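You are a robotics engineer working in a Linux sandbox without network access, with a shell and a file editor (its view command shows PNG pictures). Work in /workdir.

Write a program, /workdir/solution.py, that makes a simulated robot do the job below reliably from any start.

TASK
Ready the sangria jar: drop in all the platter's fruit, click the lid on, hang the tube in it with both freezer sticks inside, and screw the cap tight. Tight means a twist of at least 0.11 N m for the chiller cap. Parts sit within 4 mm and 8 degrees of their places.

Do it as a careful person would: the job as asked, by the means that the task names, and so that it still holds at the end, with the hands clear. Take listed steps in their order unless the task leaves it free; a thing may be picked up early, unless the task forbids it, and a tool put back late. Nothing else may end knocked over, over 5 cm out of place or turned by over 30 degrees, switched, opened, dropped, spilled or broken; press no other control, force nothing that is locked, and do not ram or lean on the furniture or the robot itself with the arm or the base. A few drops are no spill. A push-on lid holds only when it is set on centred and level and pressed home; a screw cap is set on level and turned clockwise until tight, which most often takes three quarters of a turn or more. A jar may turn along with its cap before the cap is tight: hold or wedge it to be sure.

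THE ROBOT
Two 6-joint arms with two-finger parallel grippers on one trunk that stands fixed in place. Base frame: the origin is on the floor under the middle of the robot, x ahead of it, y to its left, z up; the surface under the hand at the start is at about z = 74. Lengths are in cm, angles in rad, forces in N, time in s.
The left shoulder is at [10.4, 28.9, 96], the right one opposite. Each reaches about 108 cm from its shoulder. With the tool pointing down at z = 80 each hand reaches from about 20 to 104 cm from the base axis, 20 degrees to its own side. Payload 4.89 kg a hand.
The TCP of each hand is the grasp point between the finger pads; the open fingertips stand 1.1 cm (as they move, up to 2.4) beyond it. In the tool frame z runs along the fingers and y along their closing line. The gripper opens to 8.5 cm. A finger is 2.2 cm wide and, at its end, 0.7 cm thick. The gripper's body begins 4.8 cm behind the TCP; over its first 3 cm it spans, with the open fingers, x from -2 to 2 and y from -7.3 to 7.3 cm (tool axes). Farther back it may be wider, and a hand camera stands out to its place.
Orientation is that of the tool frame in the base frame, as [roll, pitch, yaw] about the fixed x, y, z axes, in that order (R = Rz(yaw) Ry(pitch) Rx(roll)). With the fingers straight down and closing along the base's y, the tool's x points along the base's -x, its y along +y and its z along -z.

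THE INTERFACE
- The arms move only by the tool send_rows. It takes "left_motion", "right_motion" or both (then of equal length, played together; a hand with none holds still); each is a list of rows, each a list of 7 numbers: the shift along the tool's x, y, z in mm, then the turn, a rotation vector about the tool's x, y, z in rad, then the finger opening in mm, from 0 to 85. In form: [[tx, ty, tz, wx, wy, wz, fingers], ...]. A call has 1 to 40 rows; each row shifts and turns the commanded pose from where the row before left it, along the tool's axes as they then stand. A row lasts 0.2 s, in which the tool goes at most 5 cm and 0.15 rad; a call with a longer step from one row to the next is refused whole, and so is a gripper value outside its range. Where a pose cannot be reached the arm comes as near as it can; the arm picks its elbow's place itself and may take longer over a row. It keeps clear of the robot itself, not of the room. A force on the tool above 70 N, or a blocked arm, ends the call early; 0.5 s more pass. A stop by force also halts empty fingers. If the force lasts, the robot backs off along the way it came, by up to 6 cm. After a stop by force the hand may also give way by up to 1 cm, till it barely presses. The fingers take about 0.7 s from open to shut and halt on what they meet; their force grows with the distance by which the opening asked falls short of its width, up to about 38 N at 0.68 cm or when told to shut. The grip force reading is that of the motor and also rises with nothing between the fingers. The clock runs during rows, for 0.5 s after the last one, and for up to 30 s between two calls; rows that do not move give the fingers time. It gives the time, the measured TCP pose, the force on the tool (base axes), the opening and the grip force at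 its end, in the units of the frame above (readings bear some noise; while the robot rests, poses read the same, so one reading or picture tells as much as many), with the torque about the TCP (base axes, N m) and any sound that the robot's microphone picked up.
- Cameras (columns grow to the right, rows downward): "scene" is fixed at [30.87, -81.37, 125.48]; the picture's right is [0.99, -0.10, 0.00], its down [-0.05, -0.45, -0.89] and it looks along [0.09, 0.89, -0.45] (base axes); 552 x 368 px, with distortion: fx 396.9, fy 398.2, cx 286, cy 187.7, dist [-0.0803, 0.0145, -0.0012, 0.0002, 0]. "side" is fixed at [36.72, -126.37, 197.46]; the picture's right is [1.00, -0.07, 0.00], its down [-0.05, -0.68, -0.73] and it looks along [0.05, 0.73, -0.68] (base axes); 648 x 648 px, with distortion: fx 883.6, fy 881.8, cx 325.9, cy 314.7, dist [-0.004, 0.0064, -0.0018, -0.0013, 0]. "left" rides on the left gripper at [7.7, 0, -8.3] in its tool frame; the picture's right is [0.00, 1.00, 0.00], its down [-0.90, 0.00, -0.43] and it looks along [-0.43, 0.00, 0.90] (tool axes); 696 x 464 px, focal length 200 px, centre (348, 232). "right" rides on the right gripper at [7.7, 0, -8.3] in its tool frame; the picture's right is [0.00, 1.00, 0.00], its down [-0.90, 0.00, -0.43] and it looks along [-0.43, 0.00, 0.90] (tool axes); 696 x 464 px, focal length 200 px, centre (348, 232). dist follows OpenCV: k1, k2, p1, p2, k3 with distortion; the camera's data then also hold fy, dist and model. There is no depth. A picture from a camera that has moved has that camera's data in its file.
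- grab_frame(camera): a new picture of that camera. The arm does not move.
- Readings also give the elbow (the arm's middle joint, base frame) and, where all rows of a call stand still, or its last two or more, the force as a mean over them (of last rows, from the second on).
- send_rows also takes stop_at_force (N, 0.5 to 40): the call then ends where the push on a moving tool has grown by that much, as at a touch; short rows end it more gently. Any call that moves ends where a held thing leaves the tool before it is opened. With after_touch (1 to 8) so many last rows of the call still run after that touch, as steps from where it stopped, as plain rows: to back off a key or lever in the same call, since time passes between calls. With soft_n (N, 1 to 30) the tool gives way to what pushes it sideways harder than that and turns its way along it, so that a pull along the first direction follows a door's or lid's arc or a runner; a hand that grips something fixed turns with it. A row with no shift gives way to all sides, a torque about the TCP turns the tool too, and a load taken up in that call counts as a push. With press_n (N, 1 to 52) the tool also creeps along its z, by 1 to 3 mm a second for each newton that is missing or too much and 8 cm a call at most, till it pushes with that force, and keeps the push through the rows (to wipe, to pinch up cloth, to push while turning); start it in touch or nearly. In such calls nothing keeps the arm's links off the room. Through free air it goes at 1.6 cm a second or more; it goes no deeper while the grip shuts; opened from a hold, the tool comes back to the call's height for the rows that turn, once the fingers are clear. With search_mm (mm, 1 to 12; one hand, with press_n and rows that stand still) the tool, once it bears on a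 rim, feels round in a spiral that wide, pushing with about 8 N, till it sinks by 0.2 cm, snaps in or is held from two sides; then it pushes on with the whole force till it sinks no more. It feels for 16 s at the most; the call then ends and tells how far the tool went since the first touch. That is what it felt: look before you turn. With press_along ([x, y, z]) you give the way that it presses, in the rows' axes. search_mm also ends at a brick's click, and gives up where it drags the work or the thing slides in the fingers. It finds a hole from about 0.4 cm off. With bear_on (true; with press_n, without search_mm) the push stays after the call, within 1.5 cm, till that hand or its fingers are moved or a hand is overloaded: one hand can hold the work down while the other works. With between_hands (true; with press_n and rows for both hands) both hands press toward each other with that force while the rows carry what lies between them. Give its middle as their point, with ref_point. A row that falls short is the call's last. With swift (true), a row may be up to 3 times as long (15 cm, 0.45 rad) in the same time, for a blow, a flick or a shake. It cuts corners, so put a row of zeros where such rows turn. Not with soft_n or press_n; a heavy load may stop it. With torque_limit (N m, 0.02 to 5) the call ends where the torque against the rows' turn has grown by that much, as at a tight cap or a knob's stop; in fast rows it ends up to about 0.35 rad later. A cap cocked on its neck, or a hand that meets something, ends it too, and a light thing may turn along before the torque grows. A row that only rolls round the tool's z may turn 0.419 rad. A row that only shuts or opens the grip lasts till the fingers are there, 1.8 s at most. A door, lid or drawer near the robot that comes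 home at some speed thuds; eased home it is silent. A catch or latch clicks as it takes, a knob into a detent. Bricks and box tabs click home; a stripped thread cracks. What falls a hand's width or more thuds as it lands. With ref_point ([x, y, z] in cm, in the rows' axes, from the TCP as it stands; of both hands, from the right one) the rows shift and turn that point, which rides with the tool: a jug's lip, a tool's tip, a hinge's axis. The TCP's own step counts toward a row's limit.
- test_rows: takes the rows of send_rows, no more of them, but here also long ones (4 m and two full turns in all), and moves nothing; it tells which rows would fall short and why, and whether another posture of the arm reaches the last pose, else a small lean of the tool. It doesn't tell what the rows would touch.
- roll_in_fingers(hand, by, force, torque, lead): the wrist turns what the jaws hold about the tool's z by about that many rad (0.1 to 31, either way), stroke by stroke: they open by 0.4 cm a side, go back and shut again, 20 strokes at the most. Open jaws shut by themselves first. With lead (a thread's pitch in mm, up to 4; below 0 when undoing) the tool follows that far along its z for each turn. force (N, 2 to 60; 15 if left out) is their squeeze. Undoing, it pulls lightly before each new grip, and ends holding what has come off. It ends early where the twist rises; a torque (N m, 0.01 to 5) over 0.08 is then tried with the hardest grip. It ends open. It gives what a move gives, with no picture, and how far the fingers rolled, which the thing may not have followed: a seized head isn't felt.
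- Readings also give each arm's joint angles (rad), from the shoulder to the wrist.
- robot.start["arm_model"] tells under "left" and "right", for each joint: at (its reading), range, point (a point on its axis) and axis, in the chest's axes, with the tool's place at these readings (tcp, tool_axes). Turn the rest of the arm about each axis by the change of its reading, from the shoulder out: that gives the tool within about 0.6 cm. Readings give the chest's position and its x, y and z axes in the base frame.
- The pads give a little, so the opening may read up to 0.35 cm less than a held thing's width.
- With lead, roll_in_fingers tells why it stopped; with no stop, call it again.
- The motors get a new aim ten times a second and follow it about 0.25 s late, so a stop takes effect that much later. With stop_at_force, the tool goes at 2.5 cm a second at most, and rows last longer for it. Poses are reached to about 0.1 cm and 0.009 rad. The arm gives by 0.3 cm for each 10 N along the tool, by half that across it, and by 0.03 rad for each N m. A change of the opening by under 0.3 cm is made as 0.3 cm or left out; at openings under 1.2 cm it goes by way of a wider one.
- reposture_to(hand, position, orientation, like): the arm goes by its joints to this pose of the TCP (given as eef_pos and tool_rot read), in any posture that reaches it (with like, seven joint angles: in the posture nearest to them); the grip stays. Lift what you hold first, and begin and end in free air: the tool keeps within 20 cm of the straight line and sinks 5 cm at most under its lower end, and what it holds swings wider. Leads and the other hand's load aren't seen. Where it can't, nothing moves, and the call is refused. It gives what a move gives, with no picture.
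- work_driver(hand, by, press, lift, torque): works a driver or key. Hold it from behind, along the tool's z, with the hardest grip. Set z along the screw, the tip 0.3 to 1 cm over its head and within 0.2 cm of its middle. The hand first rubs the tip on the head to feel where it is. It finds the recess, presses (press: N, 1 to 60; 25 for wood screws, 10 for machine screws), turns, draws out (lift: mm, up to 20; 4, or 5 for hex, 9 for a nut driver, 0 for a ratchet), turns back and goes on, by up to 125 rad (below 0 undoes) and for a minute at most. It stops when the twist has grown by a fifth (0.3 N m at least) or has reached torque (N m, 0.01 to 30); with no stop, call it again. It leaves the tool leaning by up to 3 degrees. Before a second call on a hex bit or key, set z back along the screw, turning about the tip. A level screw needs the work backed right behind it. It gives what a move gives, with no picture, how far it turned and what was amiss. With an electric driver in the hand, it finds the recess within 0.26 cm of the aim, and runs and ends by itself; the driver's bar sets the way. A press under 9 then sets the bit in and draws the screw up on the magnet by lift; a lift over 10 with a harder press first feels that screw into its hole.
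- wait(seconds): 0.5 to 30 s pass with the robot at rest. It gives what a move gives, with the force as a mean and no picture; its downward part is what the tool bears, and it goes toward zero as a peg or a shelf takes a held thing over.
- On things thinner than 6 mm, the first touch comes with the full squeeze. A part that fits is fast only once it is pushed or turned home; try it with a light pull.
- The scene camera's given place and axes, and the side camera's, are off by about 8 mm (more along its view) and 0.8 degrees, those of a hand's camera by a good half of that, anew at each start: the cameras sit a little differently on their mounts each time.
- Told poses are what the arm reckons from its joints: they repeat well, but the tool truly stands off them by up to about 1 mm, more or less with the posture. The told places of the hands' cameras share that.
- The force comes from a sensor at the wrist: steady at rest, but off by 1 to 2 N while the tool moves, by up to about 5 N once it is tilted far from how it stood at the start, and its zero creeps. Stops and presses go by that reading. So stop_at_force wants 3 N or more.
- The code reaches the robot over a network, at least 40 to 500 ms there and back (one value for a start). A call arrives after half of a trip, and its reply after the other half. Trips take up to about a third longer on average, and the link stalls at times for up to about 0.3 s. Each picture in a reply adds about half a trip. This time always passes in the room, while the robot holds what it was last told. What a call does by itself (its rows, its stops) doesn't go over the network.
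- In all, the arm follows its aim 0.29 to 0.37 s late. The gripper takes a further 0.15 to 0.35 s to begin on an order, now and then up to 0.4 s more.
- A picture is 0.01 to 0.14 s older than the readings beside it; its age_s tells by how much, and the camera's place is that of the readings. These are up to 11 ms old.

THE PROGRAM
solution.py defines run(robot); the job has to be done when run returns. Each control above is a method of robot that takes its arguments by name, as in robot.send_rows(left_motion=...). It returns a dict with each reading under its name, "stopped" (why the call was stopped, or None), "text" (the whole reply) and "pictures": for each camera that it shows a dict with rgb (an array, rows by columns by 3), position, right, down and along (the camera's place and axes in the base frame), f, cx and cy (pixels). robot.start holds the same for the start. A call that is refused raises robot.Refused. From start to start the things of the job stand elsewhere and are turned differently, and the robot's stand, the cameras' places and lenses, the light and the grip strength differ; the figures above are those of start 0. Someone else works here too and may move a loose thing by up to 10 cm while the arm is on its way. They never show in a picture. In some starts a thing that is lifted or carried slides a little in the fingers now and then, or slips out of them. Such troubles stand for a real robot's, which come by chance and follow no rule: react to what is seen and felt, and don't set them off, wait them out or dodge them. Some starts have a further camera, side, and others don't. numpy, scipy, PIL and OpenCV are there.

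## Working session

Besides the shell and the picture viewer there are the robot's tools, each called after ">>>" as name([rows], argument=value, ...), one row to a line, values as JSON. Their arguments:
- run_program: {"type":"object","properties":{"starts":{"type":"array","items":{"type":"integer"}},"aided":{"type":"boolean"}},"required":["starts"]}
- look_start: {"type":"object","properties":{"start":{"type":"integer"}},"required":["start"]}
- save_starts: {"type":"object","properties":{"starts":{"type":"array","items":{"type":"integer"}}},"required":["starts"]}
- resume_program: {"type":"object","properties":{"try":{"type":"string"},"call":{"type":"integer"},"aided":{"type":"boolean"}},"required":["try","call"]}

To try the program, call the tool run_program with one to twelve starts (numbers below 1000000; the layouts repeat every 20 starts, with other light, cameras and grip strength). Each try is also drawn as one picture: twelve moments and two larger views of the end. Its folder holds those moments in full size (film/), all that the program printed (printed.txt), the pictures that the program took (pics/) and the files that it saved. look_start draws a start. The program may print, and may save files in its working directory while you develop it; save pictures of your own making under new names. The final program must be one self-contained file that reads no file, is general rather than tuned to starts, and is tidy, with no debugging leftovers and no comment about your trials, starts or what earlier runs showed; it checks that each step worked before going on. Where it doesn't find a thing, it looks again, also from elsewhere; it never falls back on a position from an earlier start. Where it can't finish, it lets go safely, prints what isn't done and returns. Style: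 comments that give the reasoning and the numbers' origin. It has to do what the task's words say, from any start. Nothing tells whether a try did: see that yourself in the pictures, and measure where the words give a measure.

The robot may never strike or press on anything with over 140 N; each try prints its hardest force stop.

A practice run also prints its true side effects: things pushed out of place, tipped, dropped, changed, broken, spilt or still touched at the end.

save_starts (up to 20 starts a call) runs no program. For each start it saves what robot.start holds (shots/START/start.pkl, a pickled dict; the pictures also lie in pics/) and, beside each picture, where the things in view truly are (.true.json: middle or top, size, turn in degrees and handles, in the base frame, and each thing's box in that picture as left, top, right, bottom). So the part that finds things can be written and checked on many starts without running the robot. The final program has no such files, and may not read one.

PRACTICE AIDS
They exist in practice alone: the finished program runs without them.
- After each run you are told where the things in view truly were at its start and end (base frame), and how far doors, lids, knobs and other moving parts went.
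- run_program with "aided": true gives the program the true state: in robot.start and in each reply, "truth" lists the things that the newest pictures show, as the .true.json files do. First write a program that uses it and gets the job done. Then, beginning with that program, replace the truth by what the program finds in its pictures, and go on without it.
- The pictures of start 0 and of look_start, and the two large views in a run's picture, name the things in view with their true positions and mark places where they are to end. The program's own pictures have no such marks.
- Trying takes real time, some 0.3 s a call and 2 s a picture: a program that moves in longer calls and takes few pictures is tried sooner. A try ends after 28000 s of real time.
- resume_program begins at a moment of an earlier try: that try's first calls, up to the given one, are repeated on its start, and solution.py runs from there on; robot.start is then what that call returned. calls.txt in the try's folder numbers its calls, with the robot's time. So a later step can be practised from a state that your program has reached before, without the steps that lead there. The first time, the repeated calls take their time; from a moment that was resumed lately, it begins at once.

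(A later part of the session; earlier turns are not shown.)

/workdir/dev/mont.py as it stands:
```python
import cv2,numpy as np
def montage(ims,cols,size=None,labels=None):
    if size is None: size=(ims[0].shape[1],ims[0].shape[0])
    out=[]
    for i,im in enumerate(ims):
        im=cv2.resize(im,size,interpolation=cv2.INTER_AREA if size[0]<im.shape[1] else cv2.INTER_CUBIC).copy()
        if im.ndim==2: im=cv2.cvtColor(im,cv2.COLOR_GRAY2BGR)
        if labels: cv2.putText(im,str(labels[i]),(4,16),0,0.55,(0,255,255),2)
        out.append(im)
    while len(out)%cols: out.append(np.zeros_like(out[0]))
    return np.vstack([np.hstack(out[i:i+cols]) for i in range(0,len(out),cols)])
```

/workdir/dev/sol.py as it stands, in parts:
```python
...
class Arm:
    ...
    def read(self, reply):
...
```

>>> run_program(starts=[1004,2005,3006,4007,5008,6010,7012,8013,9000,10002,11017,12011])

```text
start 1004: the program ran to its end; ended at 921 s after 456 calls; force stops 0; side effects: none; picture: runs/040_start1004/film.png
truly, at the start (base frame, cm): sangria jar middle [55.1, -7.1, 83.0], turned 50.0 degrees; orange chunk middle [51.2, 39.0, 75.7], turned -131.0 degrees; orange chunk middle [59.4, 26.5, 75.7], turned 111.0 degrees; orange chunk middle [65.3, 33.4, 75.7], turned -120.0 degrees; apple chunk middle [52.0, 33.0, 75.7], turned 87.0 degrees; apple chunk middle [58.2, 39.8, 75.7], turned 70.0 degrees; small strawberry middle [52.5, 25.9, 75.9], turned -161.0 degrees; small strawberry middle [58.7, 32.9, 75.9], turned -91.0 degrees; small strawberry middle [64.8, 40.9, 75.9], turned 48.0 degrees; chiller tube middle [36.9, 5.5, 79.3], turned 7.0 degrees; freezer stick middle [50.8, -20.8, 76.4], turned 109.0 degrees; freezer stick middle [59.6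, -31.3, 76.4], turned 32.0 degrees; jar lid middle [38.9, -8.3, 75.6], turned 92.0 degrees; chiller cap middle [40.6, -22.5, 75.4], turned 70.0 degrees; leaflet middle [79.3, -12.7, 87.3], turned -89.0 degrees; fruit platter middle [58.6, 33.2, 74.7], turned -88.0 degrees
truly, at the end (base frame, cm): sangria jar middle [55.2, -7.1, 83.0], turned 50.0 degrees; orange chunk middle [57.6, -6.5, 76.0], turned 108.0 degrees; orange chunk middle [51.3, -8.9, 76.1], turned -69.0 degrees; apple chunk middle [58.1, -9.4, 76.0], turned -7.0 degrees; apple chunk middle [53.9, -10.8, 75.8], turned 62.0 degrees; small strawberry middle [55.9, -3.0, 76.1], turned 113.0 degrees; small strawberry middle [55.5, -8.8, 76.6], turned 10.0 degrees; freezer stick middle [55.0, -7.0, 88.0], turned 77.0 degrees; freezer stick middle [55.0, -7.0, 92.8], turned -77.0 degrees; jar lid middle [55.2, -7.1, 92.8], turned 44.0 degrees; chiller cap middle [55.2, -7.1, 94.7], turned 17.0 degrees; spritzer glass middle [38.5, -52.5, 78.2], turned -90.0 degrees; spritzer glass middle [49.5, -52.5, 78.2], turned -90.0 degrees; spritzer glass middle [38.5, -63.0, 78.2], turned -90.0 degrees; fruit platter middle [58.6, 33.2, 74.7], turned -88.0 degrees; spritzer glass middle [49.5, -63.0, 78.2], turned -90.0 degrees
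the jar is ready

start 2005: the program ran to its end; ended at 928 s after 447 calls; force stops 0; side effects: none; picture: runs/040_start2005/film.png
truly, at the start (base frame, cm): sangria jar middle [46.3, 6.4, 83.0], turned 179.0 degrees; orange chunk middle [36.1, 35.8, 75.7], turned -111.0 degrees; orange chunk middle [48.2, 27.0, 75.7], turned 132.0 degrees; orange chunk middle [51.4, 35.6, 75.7], turned -99.0 degrees; apple chunk middle [39.0, 30.5, 75.7], turned 107.0 degrees; apple chunk middle [42.4, 39.0, 75.7], turned 91.0 degrees; small strawberry middle [41.9, 24.1, 75.9], turned -140.0 degrees; small strawberry middle [45.3, 32.7, 75.9], turned -70.0 degrees; small strawberry middle [48.2, 42.4, 75.9], turned 69.0 degrees; chiller tube middle [41.4, -17.6, 79.3], turned 9.0 degrees; freezer stick middle [28.5, -8.7, 76.4], turned 157.0 degrees; freezer stick middle [33.7, -31.5, 76.4], turned -22.0 degrees; jar lid middle [31.4, 5.4, 75.6], turned -161.0 degrees; chiller cap middle [57.2, -8.1, 75.4], turned -72.0 degrees; leaflet middle [74.3, -5.4, 87.3], turned -89.0 degrees; fruit platter middle [45.2, 33.0, 74.7], turned -67.0 degrees
truly, at the end (base frame, cm): sangria jar middle [46.3, 6.3, 83.0], turned -178.0 degrees; orange chunk middle [47.1, 3.8, 76.0], turned -115.0 degrees; orange chunk middle [44.7, 5.8, 76.1], turned -137.0 degrees; apple chunk middle [42.9, 8.0, 76.0], turned -150.0 degrees; apple chunk middle [50.1, 7.0, 76.0], turned -84.0 degrees; small strawberry middle [47.2, 7.2, 76.2], turned -160.0 degrees; small strawberry middle [49.9, 3.9, 76.2], turned 163.0 degrees; small strawberry middle [48.3, 9.7, 76.4], turned 134.0 degrees; chiller tube middle [46.3, 6.2, 90.5], turned 57.0 degrees; freezer stick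 middle [46.3, 6.2, 88.0], turned -157.0 degrees; freezer stick middle [46.4, 6.3, 92.8], turned 4.0 degrees; jar lid middle [46.3, 6.3, 92.8], turned -114.0 degrees; chiller cap middle [46.3, 6.3, 94.7], turned -110.0 degrees; spritzer glass middle [33.5, -52.5, 78.2], turned -90.0 degrees; spritzer glass middle [44.5, -52.5, 78.2], turned -90.0 degrees; fruit platter middle [45.2, 33.0, 74.7], turned -67.0 degrees
the jar is ready

start 3006: the program ran to its end; ended at 758 s after 445 calls; force stops 0; side effects: none; picture: runs/040_start3006/film.png
truly, at the start (base frame, cm): sangria jar middle [50.3, -4.3, 83.0], turned -121.0 degrees; orange chunk middle [45.5, 31.2, 75.7], turned -148.0 degrees; orange chunk middle [49.7, 16.8, 75.7], turned 94.0 degrees; orange chunk middle [57.4, 21.7, 75.7], turned -137.0 degrees; apple chunk middle [44.6, 25.2, 75.7], turned 70.0 degrees; apple chunk middle [52.5, 29.9, 75.7], turned 53.0 degrees; small strawberry middle [43.0, 18.3, 75.9], turned -178.0 degrees; small strawberry middle [50.9, 23.2, 75.9], turned -107.0 degrees; small strawberry middle [59.1, 29.1, 75.9], turned 31.0 degrees; chiller tube middle [64.2, -0.1, 79.3], turned 123.0 degrees; freezer stick middle [65.1, -6.3, 76.4], turned 124.0 degrees; freezer stick middle [36.8, 5.4, 76.4], turned -108.0 degrees; jar lid middle [61.2, -32.1, 75.6], turned 80.0 degrees; chiller cap middle [46.0, -21.7, 75.4], turned -119.0 degrees; fruit platter middle [51.0, 23.5, 74.7], turned -105.0 degrees; leaflet middle [78.9, -9.0, 87.3], turned -90.0 degrees
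truly, at the end (base frame, cm): sangria jar middle [50.3, -4.3, 83.0], turned -122.0 degrees; orange chunk middle [46.3, -3.5, 76.2], turned -94.0 degrees; orange chunk middle [47.1, -7.4, 76.0], turned 75.0 degrees; apple chunk middle [50.1, -4.7, 76.0], turned 126.0 degrees; apple chunk middle [52.5, -6.5, 76.0], turned 18.0 degrees; small strawberry middle [52.5, -2.7, 76.1], turned -16.0 degrees; small strawberry middle [49.9, -8.4, 76.1], turned 27.0 degrees; small strawberry middle [49.9, -0.2, 78.6], turned 106.0 degrees; chiller tube middle [50.3, -4.3, 90.5], turned 83.0 degrees; freezer stick middle [50.3, -4.4, 92.8], turned 67.0 degrees; freezer stick middle [50.3, -4.4, 88.0], turned -147.0 degrees; jar lid middle [50.3, -4.3, 92.8], turned 102.0 degrees; chiller cap middle [50.3, -4.3, 94.7], turned -165.0 degrees; spritzer glass middle [38.5, -57.5, 78.2], turned -90.0 degrees; spritzer glass middle [49.5, -57.5, 78.2], turned -90.0 degrees; fruit platter middle [51.0, 23.5, 74.7], turned -105.0 degrees
the jar is ready

start 4007: the program ran to its end; ended at 827 s after 455 calls; force stops 0; side effects: none; picture: runs/040_start4007/film.png
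truly, at the start (base frame, cm): sangria jar middle [55.2, 5.7, 83.0], turned 115.0 degrees; orange chunk middle [50.7, 39.8, 75.7], turned -144.0 degrees; orange chunk middle [56.0, 25.8, 75.7], turned 99.0 degrees; orange chunk middle [63.3, 31.3, 75.7], turned -132.0 degrees; apple chunk middle [50.2, 33.8, 75.7], turned 74.0 degrees; apple chunk middle [57.7, 39.1, 75.7], turned 58.0 degrees; small strawberry middle [49.1, 26.8, 75.9], turned -173.0 degrees; small strawberry middle [56.7, 32.2, 75.9], turned -103.0 degrees; small strawberry middle [64.4, 38.7, 75.9], turned 36.0 degrees; chiller tube middle [65.6, -31.3, 79.3], turned 179.0 degrees; freezer stick middle [56.3, -15.3, 76.4], turned -153.0 degrees; freezer stick middle [69.3, 3.1, 76.4], turned -118.0 degrees; jar lid middle [39.7, 4.2, 75.6], turned -3.0 degrees; chiller cap middle [45.0, -23.0, 75.4], turned -104.0 degrees; fruit platter middle [56.7, 32.5, 74.7], turned -100.0 degrees; leaflet middle [83.6, -11.0, 87.3], turned -91.0 degrees
truly, at the end (base frame, cm): sangria jar middle [55.2, 5.7, 83.0], turned 115.0 degrees; orange chunk middle [55.0, 4.5, 76.6], turned -101.0 degrees; orange chunk middle [58.7, 6.5, 75.8], turned 172.0 degrees; apple chunk middle [53.3, 8.8, 76.0], turned -16.0 degrees; apple chunk middle [55.8, 7.0, 76.1], turned -107.0 degrees; small strawberry middle [52.1, 3.2, 76.1], turned 65.0 degrees; small strawberry middle [58.0, 3.4, 76.1], turned 22.0 degrees; chiller tube middle [55.2, 5.7, 90.5], turned 140.0 degrees; freezer stick middle [55.2, 5.8, 88.0], turned 173.0 degrees; freezer stick middle [55.3, 5.7, 92.8], turned 176.0 degrees; jar lid middle [55.2, 5.7, 92.8], turned 39.0 degrees; chiller cap middle [55.2, 5.7, 94.7], turned -150.0 degrees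; spritzer glass middle [43.5, -52.5, 78.2], turned -90.0 degrees; spritzer glass middle [54.5, -52.5, 78.2], turned -90.0 degrees; fruit platter middle [56.7, 32.5, 74.7], turned -100.0 degrees; spritzer glass middle [43.5, -63.0, 78.2], turned -90.0 degrees
the jar is ready

start 5008: the program ran to its end; ended at 896 s after 462 calls; force stops 0; side effects: none; picture: runs/040_start5008/film.png
truly, at the start (base frame, cm): sangria jar middle [57.3, 5.1, 83.0], turned -125.0 degrees; orange chunk middle [37.0, 39.8, 75.7], turned -138.0 degrees; orange chunk middle [43.7, 26.4, 75.7], turned 104.0 degrees; orange chunk middle [50.4, 32.6, 75.7], turned -127.0 degrees; apple chunk middle [37.1, 33.8, 75.7], turned 80.0 degrees; apple chunk middle [44.0, 39.8, 75.7], turned 63.0 degrees; small strawberry middle [36.8, 26.7, 75.9], turned -167.0 degrees; small strawberry middle [43.7, 32.9, 75.9], turned -97.0 degrees; small strawberry middle [50.7, 40.1, 75.9], turned 42.0 degrees; chiller tube middle [34.5, -0.8, 79.3], turned 114.0 degrees; freezer stick middle [45.0, -22.2, 76.4], turned 52.0 degrees; freezer stick middle [40.8, 1.7, 76.4], turned 38.0 degrees; jar lid middle [39.4, -12.1, 75.6], turned -80.0 degrees; chiller cap middle [35.2, -24.1, 75.4], turned 61.0 degrees; leaflet middle [78.9, -4.0, 87.3], turned -90.0 degrees; fruit platter middle [43.7, 33.2, 74.7], turned -95.0 degrees
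truly, at the end (base frame, cm): sangria jar middle [57.3, 5.0, 83.0], turned -122.0 degrees; orange chunk middle [58.4, 1.1, 76.0], turned -44.0 degrees; orange chunk middle [61.4, 4.8, 75.8], turned 84.0 degrees; orange chunk middle [55.8, 1.1, 76.1], turned 158.0 degrees; apple chunk middle [56.5, 3.2, 76.0], turned 40.0 degrees; apple chunk middle [55.8, 6.3, 76.9], turned 110.0 degrees; small strawberry middle [58.3, 9.0, 76.1], turned 103.0 degrees; small strawberry middle [58.7, 5.0, 76.2], turned -111.0 degrees; small strawberry middle [55.1, 8.7, 76.2], turned 159.0 degrees; chiller tube middle [57.3, 5.0, 90.5], turned 161.0 degrees; freezer stick middle [57.3, 4.9, 92.8], turned 105.0 degrees; freezer stick middle [57.3, 4.9, 88.0], turned 74.0 degrees; jar lid middle [57.3, 5.0, 92.8], turned -31.0 degrees; chiller cap middle [57.3, 5.0, 94.7], turned -173.0 degrees; spritzer glass middle [38.5, -52.5, 78.2], turned -90.0 degrees; fruit platter middle [43.7, 33.2, 74.7], turned -95.0 degrees
the jar is ready

start 6010: the program ran to its end; ended at 983 s after 475 calls; force stops 0; side effects: none; picture: runs/040_start6010/film.png
truly, at the start (base frame, cm): sangria jar middle [49.8, -4.8, 83.0], turned 177.0 degrees; orange chunk middle [45.6, 33.3, 75.7], turned -121.0 degrees; orange chunk middle [55.9, 22.4, 75.7], turned 121.0 degrees; orange chunk middle [60.5, 30.3, 75.7], turned -110.0 degrees; apple chunk middle [47.5, 27.5, 75.7], turned 97.0 degrees; apple chunk middle [52.4, 35.3, 75.7], turned 80.0 degrees; small strawberry middle [49.2, 20.6, 75.9], turned -151.0 degrees; small strawberry middle [54.1, 28.6, 75.9], turned -80.0 degrees; small strawberry middle [58.7, 37.5, 75.9], turned 58.0 degrees; chiller tube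 middle [57.3, -29.6, 79.3], turned -67.0 degrees; freezer stick middle [38.4, -7.8, 76.4], turned 115.0 degrees; freezer stick middle [43.7, -32.2, 76.4], turned 100.0 degrees; jar lid middle [41.2, -20.2, 75.6], turned 157.0 degrees; chiller cap middle [38.6, -1.8, 75.4], turned -3.0 degrees; fruit platter middle [54.0, 28.9, 74.7], turned -78.0 degrees; leaflet middle [78.2, -10.7, 87.3], turned -93.0 degrees
truly, at the end (base frame, cm): sangria jar middle [49.8, -4.8, 83.0], turned 177.0 degrees; orange chunk middle [53.5, -4.9, 76.3], turned 1.0 degrees; orange chunk middle [49.1, -8.5, 75.8], turned 10.0 degrees; orange chunk middle [46.2, -3.6, 75.8], turned -20.0 degrees; apple chunk middle [49.2, -3.5, 76.0], turned 51.0 degrees; apple chunk middle [50.4, -6.2, 77.0], turned 156.0 degrees; small strawberry middle [47.8, -1.0, 76.2], turned -163.0 degrees; small strawberry middle [52.9, -7.8, 76.1], turned 147.0 degrees; small strawberry middle [48.2, -3.9, 78.7], turned 28.0 degrees; chiller tube middle [49.8, -4.8, 90.5], turned -119.0 degrees; freezer stick middle [49.8, -4.9, 92.8], turned 14.0 degrees; freezer stick middle [49.9, -4.8, 88.0], turned -3.0 degrees; jar lid middle [49.8, -4.8, 92.8], turned 114.0 degrees; chiller cap middle [49.8, -4.8, 94.7], turned -56.0 degrees; spritzer glass middle [38.5, -57.5, 78.2], turned -90.0 degrees; spritzer glass middle [49.5, -57.5, 78.2], turned -90.0 degrees
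trying again: the cap is not where it was
the jar is ready

start 7012: the program ran to its end; ended at 872 s after 445 calls; force stops 0; side effects: none; picture: runs/040_start7012/film.png
truly, at the start (base frame, cm): sangria jar middle [43.3, 1.8, 83.0], turned -70.0 degrees; orange chunk middle [34.5, 31.1, 75.7], turned -121.0 degrees; orange chunk middle [44.8, 20.2, 75.7], turned 121.0 degrees; orange chunk middle [49.4, 28.1, 75.7], turned -110.0 degrees; apple chunk middle [36.3, 25.3, 75.7], turned 97.0 degrees; apple chunk middle [41.2, 33.1, 75.7], turned 81.0 degrees; small strawberry middle [38.1, 18.4, 75.9], turned -150.0 degrees; small strawberry middle [42.9, 26.4, 75.9], turned -80.0 degrees; small strawberry middle [47.5, 35.4, 75.9], turned 59.0 degrees; chiller tube middle [32.1, -23.0, 79.3], turned 50.0 degrees; freezer stick middle [56.5, 0.1, 76.4], turned -176.0 degrees; freezer stick middle [33.2, -14.2, 76.4], turned 110.0 degrees; jar lid middle [45.0, -20.2, 75.6], turned -53.0 degrees; chiller cap middle [30.3, 2.1, 75.4], turned 100.0 degrees; leaflet middle [72.7, -14.9, 87.3], turned -94.0 degrees; fruit platter middle [42.9, 26.7, 74.7], turned -77.0 degrees
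truly, at the end (base frame, cm): sangria jar middle [43.3, 1.7, 83.0], turned -68.0 degrees; orange chunk middle [46.7, 3.7, 75.8], turned 117.0 degrees; orange chunk middle [42.9, -2.1, 76.0], turned -25.0 degrees; orange chunk middle [43.9, 2.0, 76.0], turned -109.0 degrees; apple chunk middle [40.1, 3.3, 76.1], turned -18.0 degrees; apple chunk middle [39.6, 0.4, 76.6], turned 78.0 degrees; small strawberry middle [42.5, 5.3, 76.1], turned 47.0 degrees; small strawberry middle [46.6, 0.0, 76.1], turned 89.0 degrees; small strawberry middle [38.8, 2.8, 78.4], turned 136.0 degrees; chiller tube middle [43.3, 1.7, 90.5], turned 19.0 degrees; freezer stick middle [43.3, 1.7, 92.8], turned 114.0 degrees; freezer stick middle [43.2, 1.7, 88.0], turned 73.0 degrees; jar lid middle [43.3, 1.8, 92.8], turned -83.0 degrees; chiller cap middle [43.3, 1.8, 94.7], turned 21.0 degrees; fruit platter middle [42.9, 26.7, 74.7], turned -77.0 degrees; spritzer glass middle [33.5, -57.5, 78.2], turned -90.0 degrees
the jar is ready

start 8013: the program ran to its end; ended at 884 s after 439 calls; force stops 0; side effects: none; picture: runs/040_start8013/film.png
truly, at the start (base frame, cm): sangria jar middle [54.1, 0.6, 83.0], turned -43.0 degrees; orange chunk middle [55.0, 38.1, 75.7], turned -133.0 degrees; orange chunk middle [62.8, 25.3, 75.7], turned 109.0 degrees; orange chunk middle [68.9, 32.1, 75.7], turned -122.0 degrees; apple chunk middle [55.6, 32.1, 75.7], turned 85.0 degrees; apple chunk middle [62.0, 38.7, 75.7], turned 68.0 degrees; small strawberry middle [55.8, 25.0, 75.9], turned -163.0 degrees; small strawberry middle [62.2, 31.8, 75.9], turned -92.0 degrees; small strawberry middle [68.6, 39.6, 75.9], turned 46.0 degrees; chiller tube middle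 [50.4, -28.5, 79.3], turned 149.0 degrees; freezer stick middle [36.2, -15.8, 76.4], turned 127.0 degrees; freezer stick middle [58.4, -27.9, 76.4], turned 33.0 degrees; jar lid middle [34.6, -3.7, 75.6], turned -72.0 degrees; chiller cap middle [37.7, 9.9, 75.4], turned -102.0 degrees; leaflet middle [77.4, -8.2, 87.3], turned -92.0 degrees; fruit platter middle [62.2, 32.1, 74.7], turned -90.0 degrees
truly, at the end (base frame, cm): sangria jar middle [54.2, 0.6, 83.0], turned -40.0 degrees; orange chunk middle [53.5, 1.8, 76.6], turned 130.0 degrees; orange chunk middle [57.0, 1.9, 75.8], turned 83.0 degrees; orange chunk middle [55.9, 0.3, 76.9], turned -127.0 degrees; apple chunk middle [53.5, -2.6, 75.8], turned 35.0 degrees; apple chunk middle [54.4, -1.0, 77.9], turned 54.0 degrees; small strawberry middle [51.5, 4.0, 76.2], turned -126.0 degrees; small strawberry middle [57.6, -2.0, 76.1], turned -144.0 degrees; small strawberry middle [51.0, -1.1, 76.1], turned -101.0 degrees; chiller tube middle [54.1, 0.6, 90.5], turned 113.0 degrees; freezer stick middle [54.2, 0.6, 88.0], turned 81.0 degrees; freezer stick middle [54.2, 0.5, 92.8], turned 36.0 degrees; jar lid middle [54.2, 0.6, 92.8], turned -32.0 degrees; chiller cap middle [54.2, 0.6, 94.7], turned -149.0 degrees; spritzer glass middle [38.5, -52.5, 78.2], turned -90.0 degrees; spritzer glass middle [49.5, -52.5, 78.2], turned -90.0 degrees
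the jar is ready

start 9000: the program ran to its end; ended at 759 s after 441 calls; force stops 0; side effects: none; picture: runs/040_start9000/film.png
truly, at the start (base frame, cm): sangria jar middle [31.9, 1.7, 83.0], turned 153.0 degrees; orange chunk middle [40.9, 32.4, 75.7], turned -129.0 degrees; orange chunk middle [49.5, 20.1, 75.7], turned 113.0 degrees; orange chunk middle [55.2, 27.3, 75.7], turned -118.0 degrees; apple chunk middle [41.9, 26.4, 75.7], turned 89.0 degrees; apple chunk middle [47.8, 33.4, 75.7], turned 72.0 degrees; small strawberry middle [42.6, 19.4, 75.9], turned -159.0 degrees; small strawberry middle [48.6, 26.5, 75.9], turned -89.0 degrees; small strawberry middle [54.4, 34.7, 75.9], turned 50.0 degrees; chiller tube middle [56.0, 6.3, 79.3], turned 94.0 degrees; freezer stick middle [54.3, -23.1, 76.4], turned 46.0 degrees; freezer stick middle [46.0, -35.7, 76.4], turned 155.0 degrees; jar lid middle [50.0, -6.4, 75.6], turned 155.0 degrees; chiller cap middle [36.9, -19.9, 75.4], turned 132.0 degrees; fruit platter middle [48.5, 26.8, 74.7], turned -86.0 degrees; leaflet middle [73.9, -10.0, 87.3], turned -88.0 degrees
truly, at the end (base frame, cm): sangria jar middle [31.9, 1.7, 83.0], turned 156.0 degrees; orange chunk middle [31.1, -2.2, 75.8], turned 90.0 degrees; orange chunk middle [28.4, 2.1, 75.8], turned -85.0 degrees; orange chunk middle [33.1, 5.6, 76.3], turned -164.0 degrees; apple chunk middle [32.9, 2.6, 76.0], turned 34.0 degrees; apple chunk middle [28.3, -0.7, 76.0], turned 175.0 degrees; small strawberry middle [34.6, -1.6, 76.2], turned -126.0 degrees; small strawberry middle [31.3, 0.5, 76.4], turned 133.0 degrees; chiller tube middle [31.9, 1.7, 90.5], turned 125.0 degrees; freezer stick middle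 [32.0, 1.8, 88.0], turned 22.0 degrees; freezer stick middle [31.8, 1.6, 92.8], turned -167.0 degrees; jar lid middle [31.9, 1.7, 92.8], turned 131.0 degrees; chiller cap middle [31.9, 1.7, 94.7], turned 104.0 degrees; spritzer glass middle [33.5, -57.5, 78.2], turned -90.0 degrees; spritzer glass middle [44.5, -57.5, 78.2], turned -90.0 degrees; fruit platter middle [48.5, 26.8, 74.7], turned -86.0 degrees
the jar is ready

start 10002: the program ran to its end; ended at 817 s after 447 calls; force stops 0; side effects: none; picture: runs/040_start10002/film.png
truly, at the start (base frame, cm): sangria jar middle [38.0, 1.0, 83.0], turned 166.0 degrees; orange chunk middle [35.8, 31.0, 75.7], turned -140.0 degrees; orange chunk middle [42.0, 17.4, 75.7], turned 102.0 degrees; orange chunk middle [49.0, 23.3, 75.7], turned -129.0 degrees; apple chunk middle [35.7, 25.0, 75.7], turned 78.0 degrees; apple chunk middle [42.9, 30.7, 75.7], turned 61.0 degrees; small strawberry middle [35.1, 17.9, 75.9], turned -170.0 degrees; small strawberry middle [42.3, 23.8, 75.9], turned -99.0 degrees; small strawberry middle [49.6, 30.8, 75.9], turned 40.0 degrees; chiller tube middle [27.5, -28.0, 79.3], turned -45.0 degrees; freezer stick middle [57.4, -30.2, 76.4], turned -67.0 degrees; freezer stick middle [45.0, -28.3, 76.4], turned 112.0 degrees; jar lid middle [41.9, -16.6, 75.6], turned -94.0 degrees; chiller cap middle [56.5, -7.1, 75.4], turned -14.0 degrees; leaflet middle [73.7, -3.7, 87.3], turned -93.0 degrees; fruit platter middle [42.3, 24.1, 74.7], turned -97.0 degrees
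truly, at the end (base frame, cm): sangria jar middle [38.0, 0.9, 83.0], turned 166.0 degrees; orange chunk middle [39.1, -3.0, 76.1], turned -165.0 degrees; orange chunk middle [35.1, -1.1, 75.8], turned 94.0 degrees; apple chunk middle [41.8, -1.2, 76.0], turned -176.0 degrees; apple chunk middle [38.6, -0.2, 77.0], turned -37.0 degrees; small strawberry middle [36.2, 4.5, 76.1], turned -40.0 degrees; small strawberry middle [37.9, 2.3, 76.2], turned -159.0 degrees; small strawberry middle [34.7, 1.7, 76.1], turned -117.0 degrees; chiller tube middle [38.0, 1.0, 90.5], turned -76.0 degrees; freezer stick middle [37.9, 1.0, 92.8], turned -46.0 degrees; freezer stick middle [37.9, 1.1, 88.0], turned 90.0 degrees; jar lid middle [38.0, 0.9, 92.8], turned -125.0 degrees; chiller cap middle [38.0, 0.9, 94.7], turned -53.0 degrees; spritzer glass middle [33.5, -57.5, 78.2], turned -90.0 degrees; fruit platter middle [42.3, 24.1, 74.7], turned -97.0 degrees; spritzer glass middle [44.5, -57.5, 78.2], turned -90.0 degrees
the jar is ready

start 11017: the program ran to its end; ended at 973 s after 505 calls; force stops 0; side effects: none; picture: runs/040_start11017/film.png
truly, at the start (base frame, cm): sangria jar middle [39.3, 9.9, 83.0], turned 65.0 degrees; orange chunk middle [33.4, 44.8, 75.7], turned -143.0 degrees; orange chunk middle [39.0, 30.8, 75.7], turned 99.0 degrees; orange chunk middle [46.2, 36.5, 75.7], turned -132.0 degrees; apple chunk middle [33.0, 38.7, 75.7], turned 75.0 degrees; apple chunk middle [40.4, 44.2, 75.7], turned 59.0 degrees; small strawberry middle [32.1, 31.7, 75.9], turned -172.0 degrees; small strawberry middle [39.5, 37.3, 75.9], turned -102.0 degrees; small strawberry middle [47.1, 43.9, 75.9], turned 37.0 degrees; chiller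 tube middle [41.2, -18.1, 79.3], turned -91.0 degrees; freezer stick middle [54.3, -7.4, 76.4], turned -87.0 degrees; freezer stick middle [48.6, -6.3, 76.4], turned -133.0 degrees; jar lid middle [35.7, -6.8, 75.6], turned -91.0 degrees; chiller cap middle [55.0, -21.0, 75.4], turned 63.0 degrees; fruit platter middle [39.6, 37.6, 74.7], turned -99.0 degrees; leaflet middle [73.2, 9.3, 87.3], turned -89.0 degrees
truly, at the end (base frame, cm): sangria jar middle [39.3, 9.7, 83.0], turned 65.0 degrees; orange chunk middle [35.2, 8.4, 77.6], turned -56.0 degrees; orange chunk middle [36.2, 10.3, 76.1], turned 96.0 degrees; apple chunk middle [37.5, 6.9, 76.2], turned 25.0 degrees; apple chunk middle [39.1, 13.4, 76.1], turned -108.0 degrees; small strawberry middle [39.5, 8.5, 76.2], turned -170.0 degrees; small strawberry middle [42.4, 7.8, 76.1], turned 47.0 degrees; small strawberry middle [43.6, 10.2, 76.3], turned -126.0 degrees; chiller tube middle [39.3, 9.7, 90.5], turned -115.0 degrees; freezer stick middle [39.3, 9.7, 92.8], turned -110.0 degrees; freezer stick middle [39.3, 9.7, 88.0], turned -162.0 degrees; jar lid middle [39.3, 9.7, 92.8], turned -51.0 degrees; chiller cap middle [39.3, 9.7, 94.7], turned 118.0 degrees; spritzer glass middle [33.5, -47.5, 78.2], turned -90.0 degrees; spritzer glass middle [44.5, -47.5, 78.2], turned -90.0 degrees; fruit platter middle [39.6, 37.6, 74.7], turned -99.0 degrees
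the jar is ready

start 12011: the program ran to its end; ended at 769 s after 444 calls; force stops 0; side effects: none; picture: runs/040_start12011/film.png
truly, at the start (base frame, cm): sangria jar middle [72.4, 0.4, 83.0], turned -113.0 degrees; orange chunk middle [57.7, 33.5, 75.7], turned -114.0 degrees; orange chunk middle [69.2, 23.9, 75.7], turned 128.0 degrees; orange chunk middle [72.8, 32.3, 75.7], turned -103.0 degrees; apple chunk middle [60.2, 28.0, 75.7], turned 104.0 degrees; apple chunk middle [64.1, 36.3, 75.7], turned 87.0 degrees; small strawberry middle [62.7, 21.3, 75.9], turned -144.0 degrees; small strawberry middle [66.6, 29.8, 75.9], turned -73.0 degrees; small strawberry middle [70.1, 39.3, 75.9], turned 65.0 degrees; chiller tube middle [52.5, -27.7, 79.3], turned -156.0 degrees; freezer stick middle [53.0, -19.1, 76.4], turned -2.0 degrees; freezer stick middle [85.0, -32.3, 76.4], turned 95.0 degrees; jar lid middle [55.4, -7.6, 75.6], turned 37.0 degrees; chiller cap middle [79.6, -17.3, 75.4], turned 104.0 degrees; fruit platter middle [66.5, 30.1, 74.7], turned -71.0 degrees
truly, at the end (base frame, cm): sangria jar middle [72.4, 0.4, 83.0], turned -110.0 degrees; orange chunk middle [71.4, 3.7, 75.8], turned -71.0 degrees; orange chunk middle [69.8, -2.6, 76.1], turned 144.0 degrees; orange chunk middle [72.6, 0.0, 75.8], turned -68.0 degrees; apple chunk middle [75.0, -2.9, 75.8], turned -53.0 degrees; apple chunk middle [72.2, -3.9, 76.5], turned -124.0 degrees; small strawberry middle [75.7, 1.4, 76.2], turned -159.0 degrees; small strawberry middle [68.6, 1.6, 76.1], turned -102.0 degrees; small strawberry middle [69.1, 3.6, 78.2], turned 29.0 degrees; chiller tube middle [72.4, 0.4, 90.5], turned -109.0 degrees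; freezer stick middle [72.5, 0.4, 88.0], turned 48.0 degrees; freezer stick middle [72.4, 0.4, 92.8], turned -14.0 degrees; jar lid middle [72.4, 0.4, 92.8], turned 87.0 degrees; chiller cap middle [72.4, 0.4, 94.7], turned 48.0 degrees; spritzer glass middle [58.5, -52.5, 78.2], turned -90.0 degrees
the jar is ready
```

```bash
cd /workdir; ls runs/040_start1004 runs/040_start1004/film; ls runs/040_start1004/pics | sed -n '1,6p;150,170p' | tr '\n' ' '; ls runs/040_start1004/pics | wc -l; cat runs/040_start1004/pics/$(ls runs/040_start1004/pics | grep json | sed -n 60p) | head -c 600
```

```text
runs/040_start1004:
calls.txt
film
film.png
pics
printed.txt
solution.py

runs/040_start1004/film:
00_0s.png
01_37s.png
02_67s.png
03_102s.png
04_158s.png
05_203s.png
06_289s.png
07_370s.png
08_521s.png
09_721s.png
10_802s.png
11_921s.png
000_left.json 000_left.png 000_right.json 000_right.png 000_scene.json 000_scene.png 367_right.png 374_right.json 374_right.png 380_right.json 380_right.png 383_right.json 383_right.png 388_right.json 388_right.png 391_right.json 391_right.png 397_right.json 397_right.png 403_right.json 403_right.png 409_right.json 409_right.png 412_right.json 412_right.png 418_right.json 418_right.png 184
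{"position": [57.64, 38.64, 113.29], "right": [0.0043, 1.0, -0.0005], "down": [0.9034, -0.0036, 0.4287], "along": [0.4287, -0.0023, -0.9034], "f": 199.9, "cx": 348.0, "cy": 232.0, "age_s": 0.095}
```

```bash
cd /workdir/dev; cat > count.py <<'E'
import json,glob,cv2,numpy as np,sys,re
from mont import montage
def load(d):
    out=[]
    for f in sorted(glob.glob(f'/workdir/runs/{d}/pics/*_[lr]*t.png')):
        try: j=json.load(open(f[:-4]+'.json'))
        except FileNotFoundError: continue
        out.append((f,j))
    return out
def px(j,p):
    v=np.array(p)-j['position']; z=v@j['along']; return j['cx']+j['f']*(v@j['right'])/z, j['cy']+j['f']*(v@j['down'])/z
def crop(f,j,p,h):
    u,v=px(j,p); return cv2.getRectSubPix(cv2.imread(f),(2*h,2*h),(u,v))
ims=[];lab=[]
for d in sys.argv[1:]:
    s=int(d.split('start')[1]); T={}
    for f in glob.glob(f'/workdir/shots/{s%20}/pics/*.true.json'):
        x=json.load(open(f)); x=x['things'] if isinstance(x,dict) else x
        for t in x: T[t['name']]=t
    jar=T['sangria jar']['centre']; L=load(d)
    over=[(f,j) for f,j in L if np.hypot(j['position'][0]-jar[0],j['position'][1]-jar[1])<2.0]
    def green(f,j):
        c=crop(f,j,[jar[0],jar[1],92],40).astype(int); return np.mean((c[...,1]>c[...,2]+8)&(c[...,1]>c[...,0]))
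    k=next(i for i,(f,j) in enumerate(over) if green(f,j)>0.5)
    f,j=over[k-1]; im=crop(f,j,[jar[0],jar[1],76],48)
    ims.append(np.clip(im*(120/np.median(im)),0,255).astype('u1')); lab.append(str(s))
cv2.imwrite('m_count.png',montage(ims,4,(384,384),lab))
E
python count.py 040_start1004 040_start2005 040_start3006 040_start4007 040_start9000 040_start10002 040_start11017 040_start5008
python - <<'E'
import cv2,glob
from mont import montage
S=[1004,2005,3006,4007,9000,10002,11017,6010]
cv2.imwrite('m_end.png',montage([cv2.imread(sorted(glob.glob(f'/workdir/runs/040_start{s}/film/*.png'))[-1]) for s in S],4,(480,320),S))
E
```

```text
(no output)
```

View /workdir/dev/m_count.png

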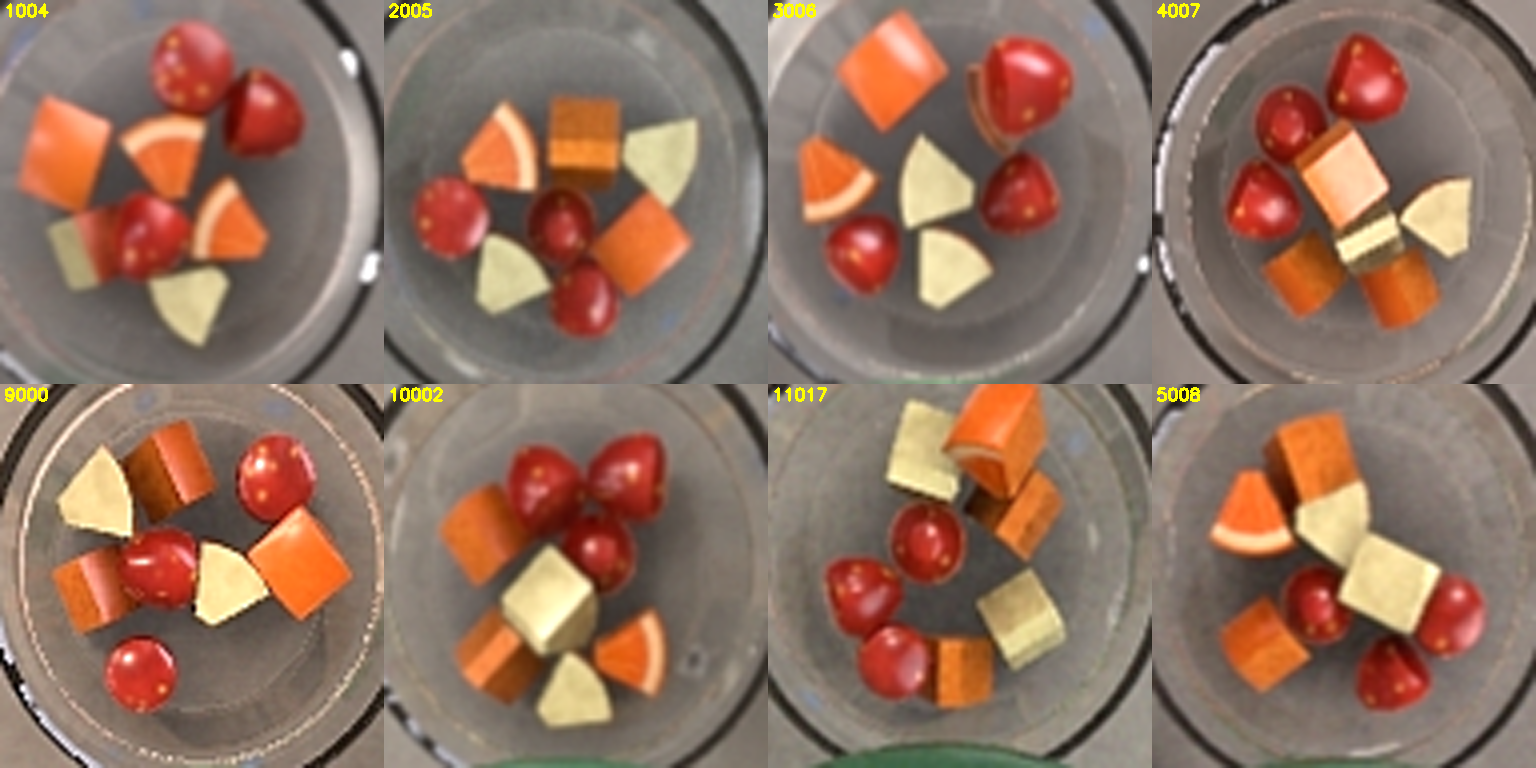

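View /workdir/dev/m_end.png

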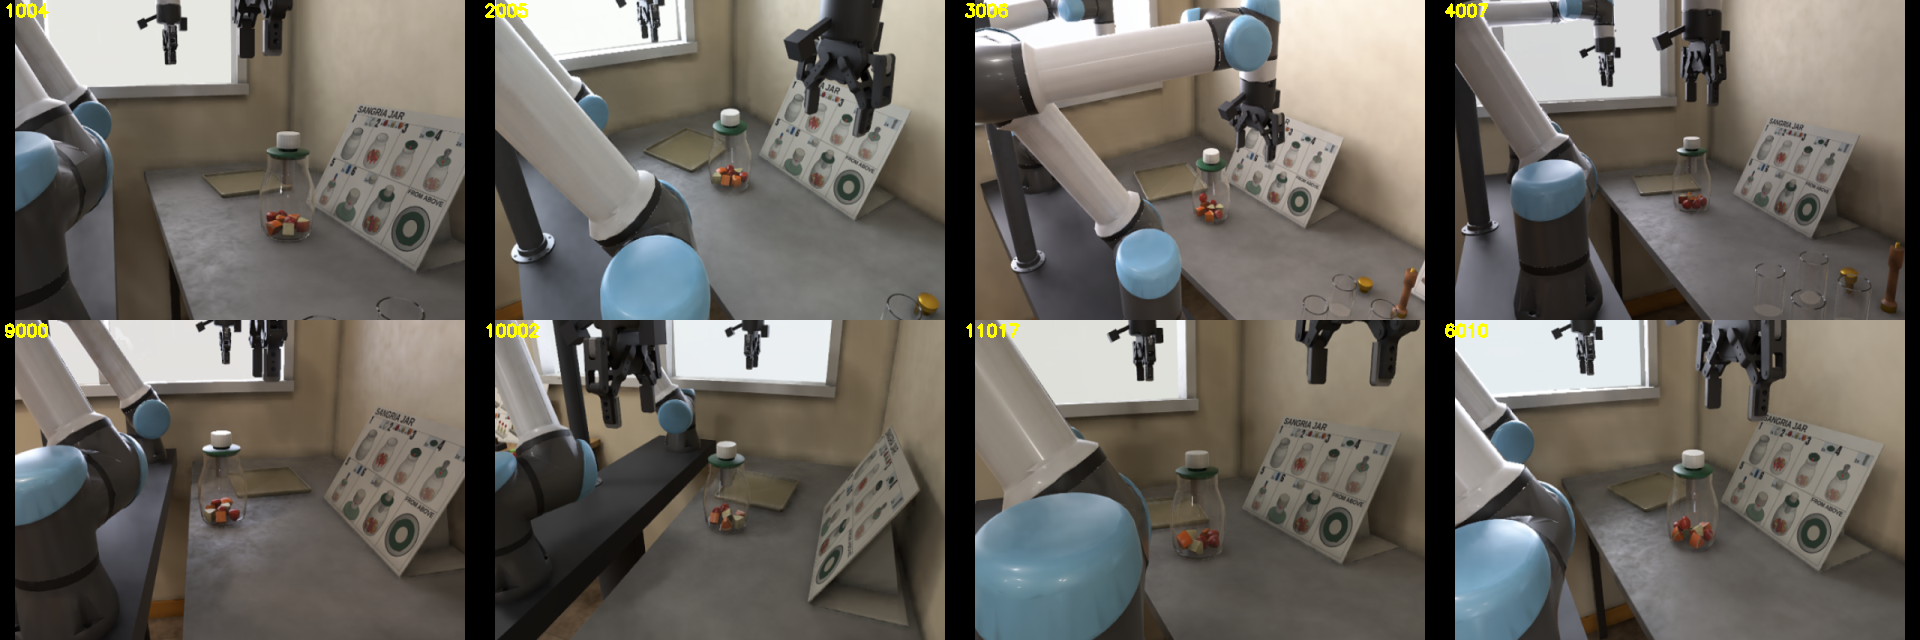

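```bash
cd /workdir/dev; python - <<'E'
import sys; sys.argv=['x']
import json,glob,cv2,numpy as np
from mont import montage
src=open('count.py').read().split('ims=[]')[0]; exec(src)
L=load('040_start6010'); cap=[38.6,-1.8,76.9]
sel=[(f,j) for f,j in L if 40<px(j,cap)[0]<650 and 20<px(j,cap)[1]<300 and int(f.split('/')[-1][:3])>300]
sel=sel[:: max(1,len(sel)//10)][:12]
ims=[]
for f,j in sel:
    im=crop(f,j,cap,100); cv2.drawMarker(im,(100,100),(0,0,255),0,10,1); ims.append(im)
cv2.imwrite('m_cap.png',montage(ims,6,(200,200),[f.split('/')[-1][:-4] for f,j in sel]))
E
```

```text
(no output)
```

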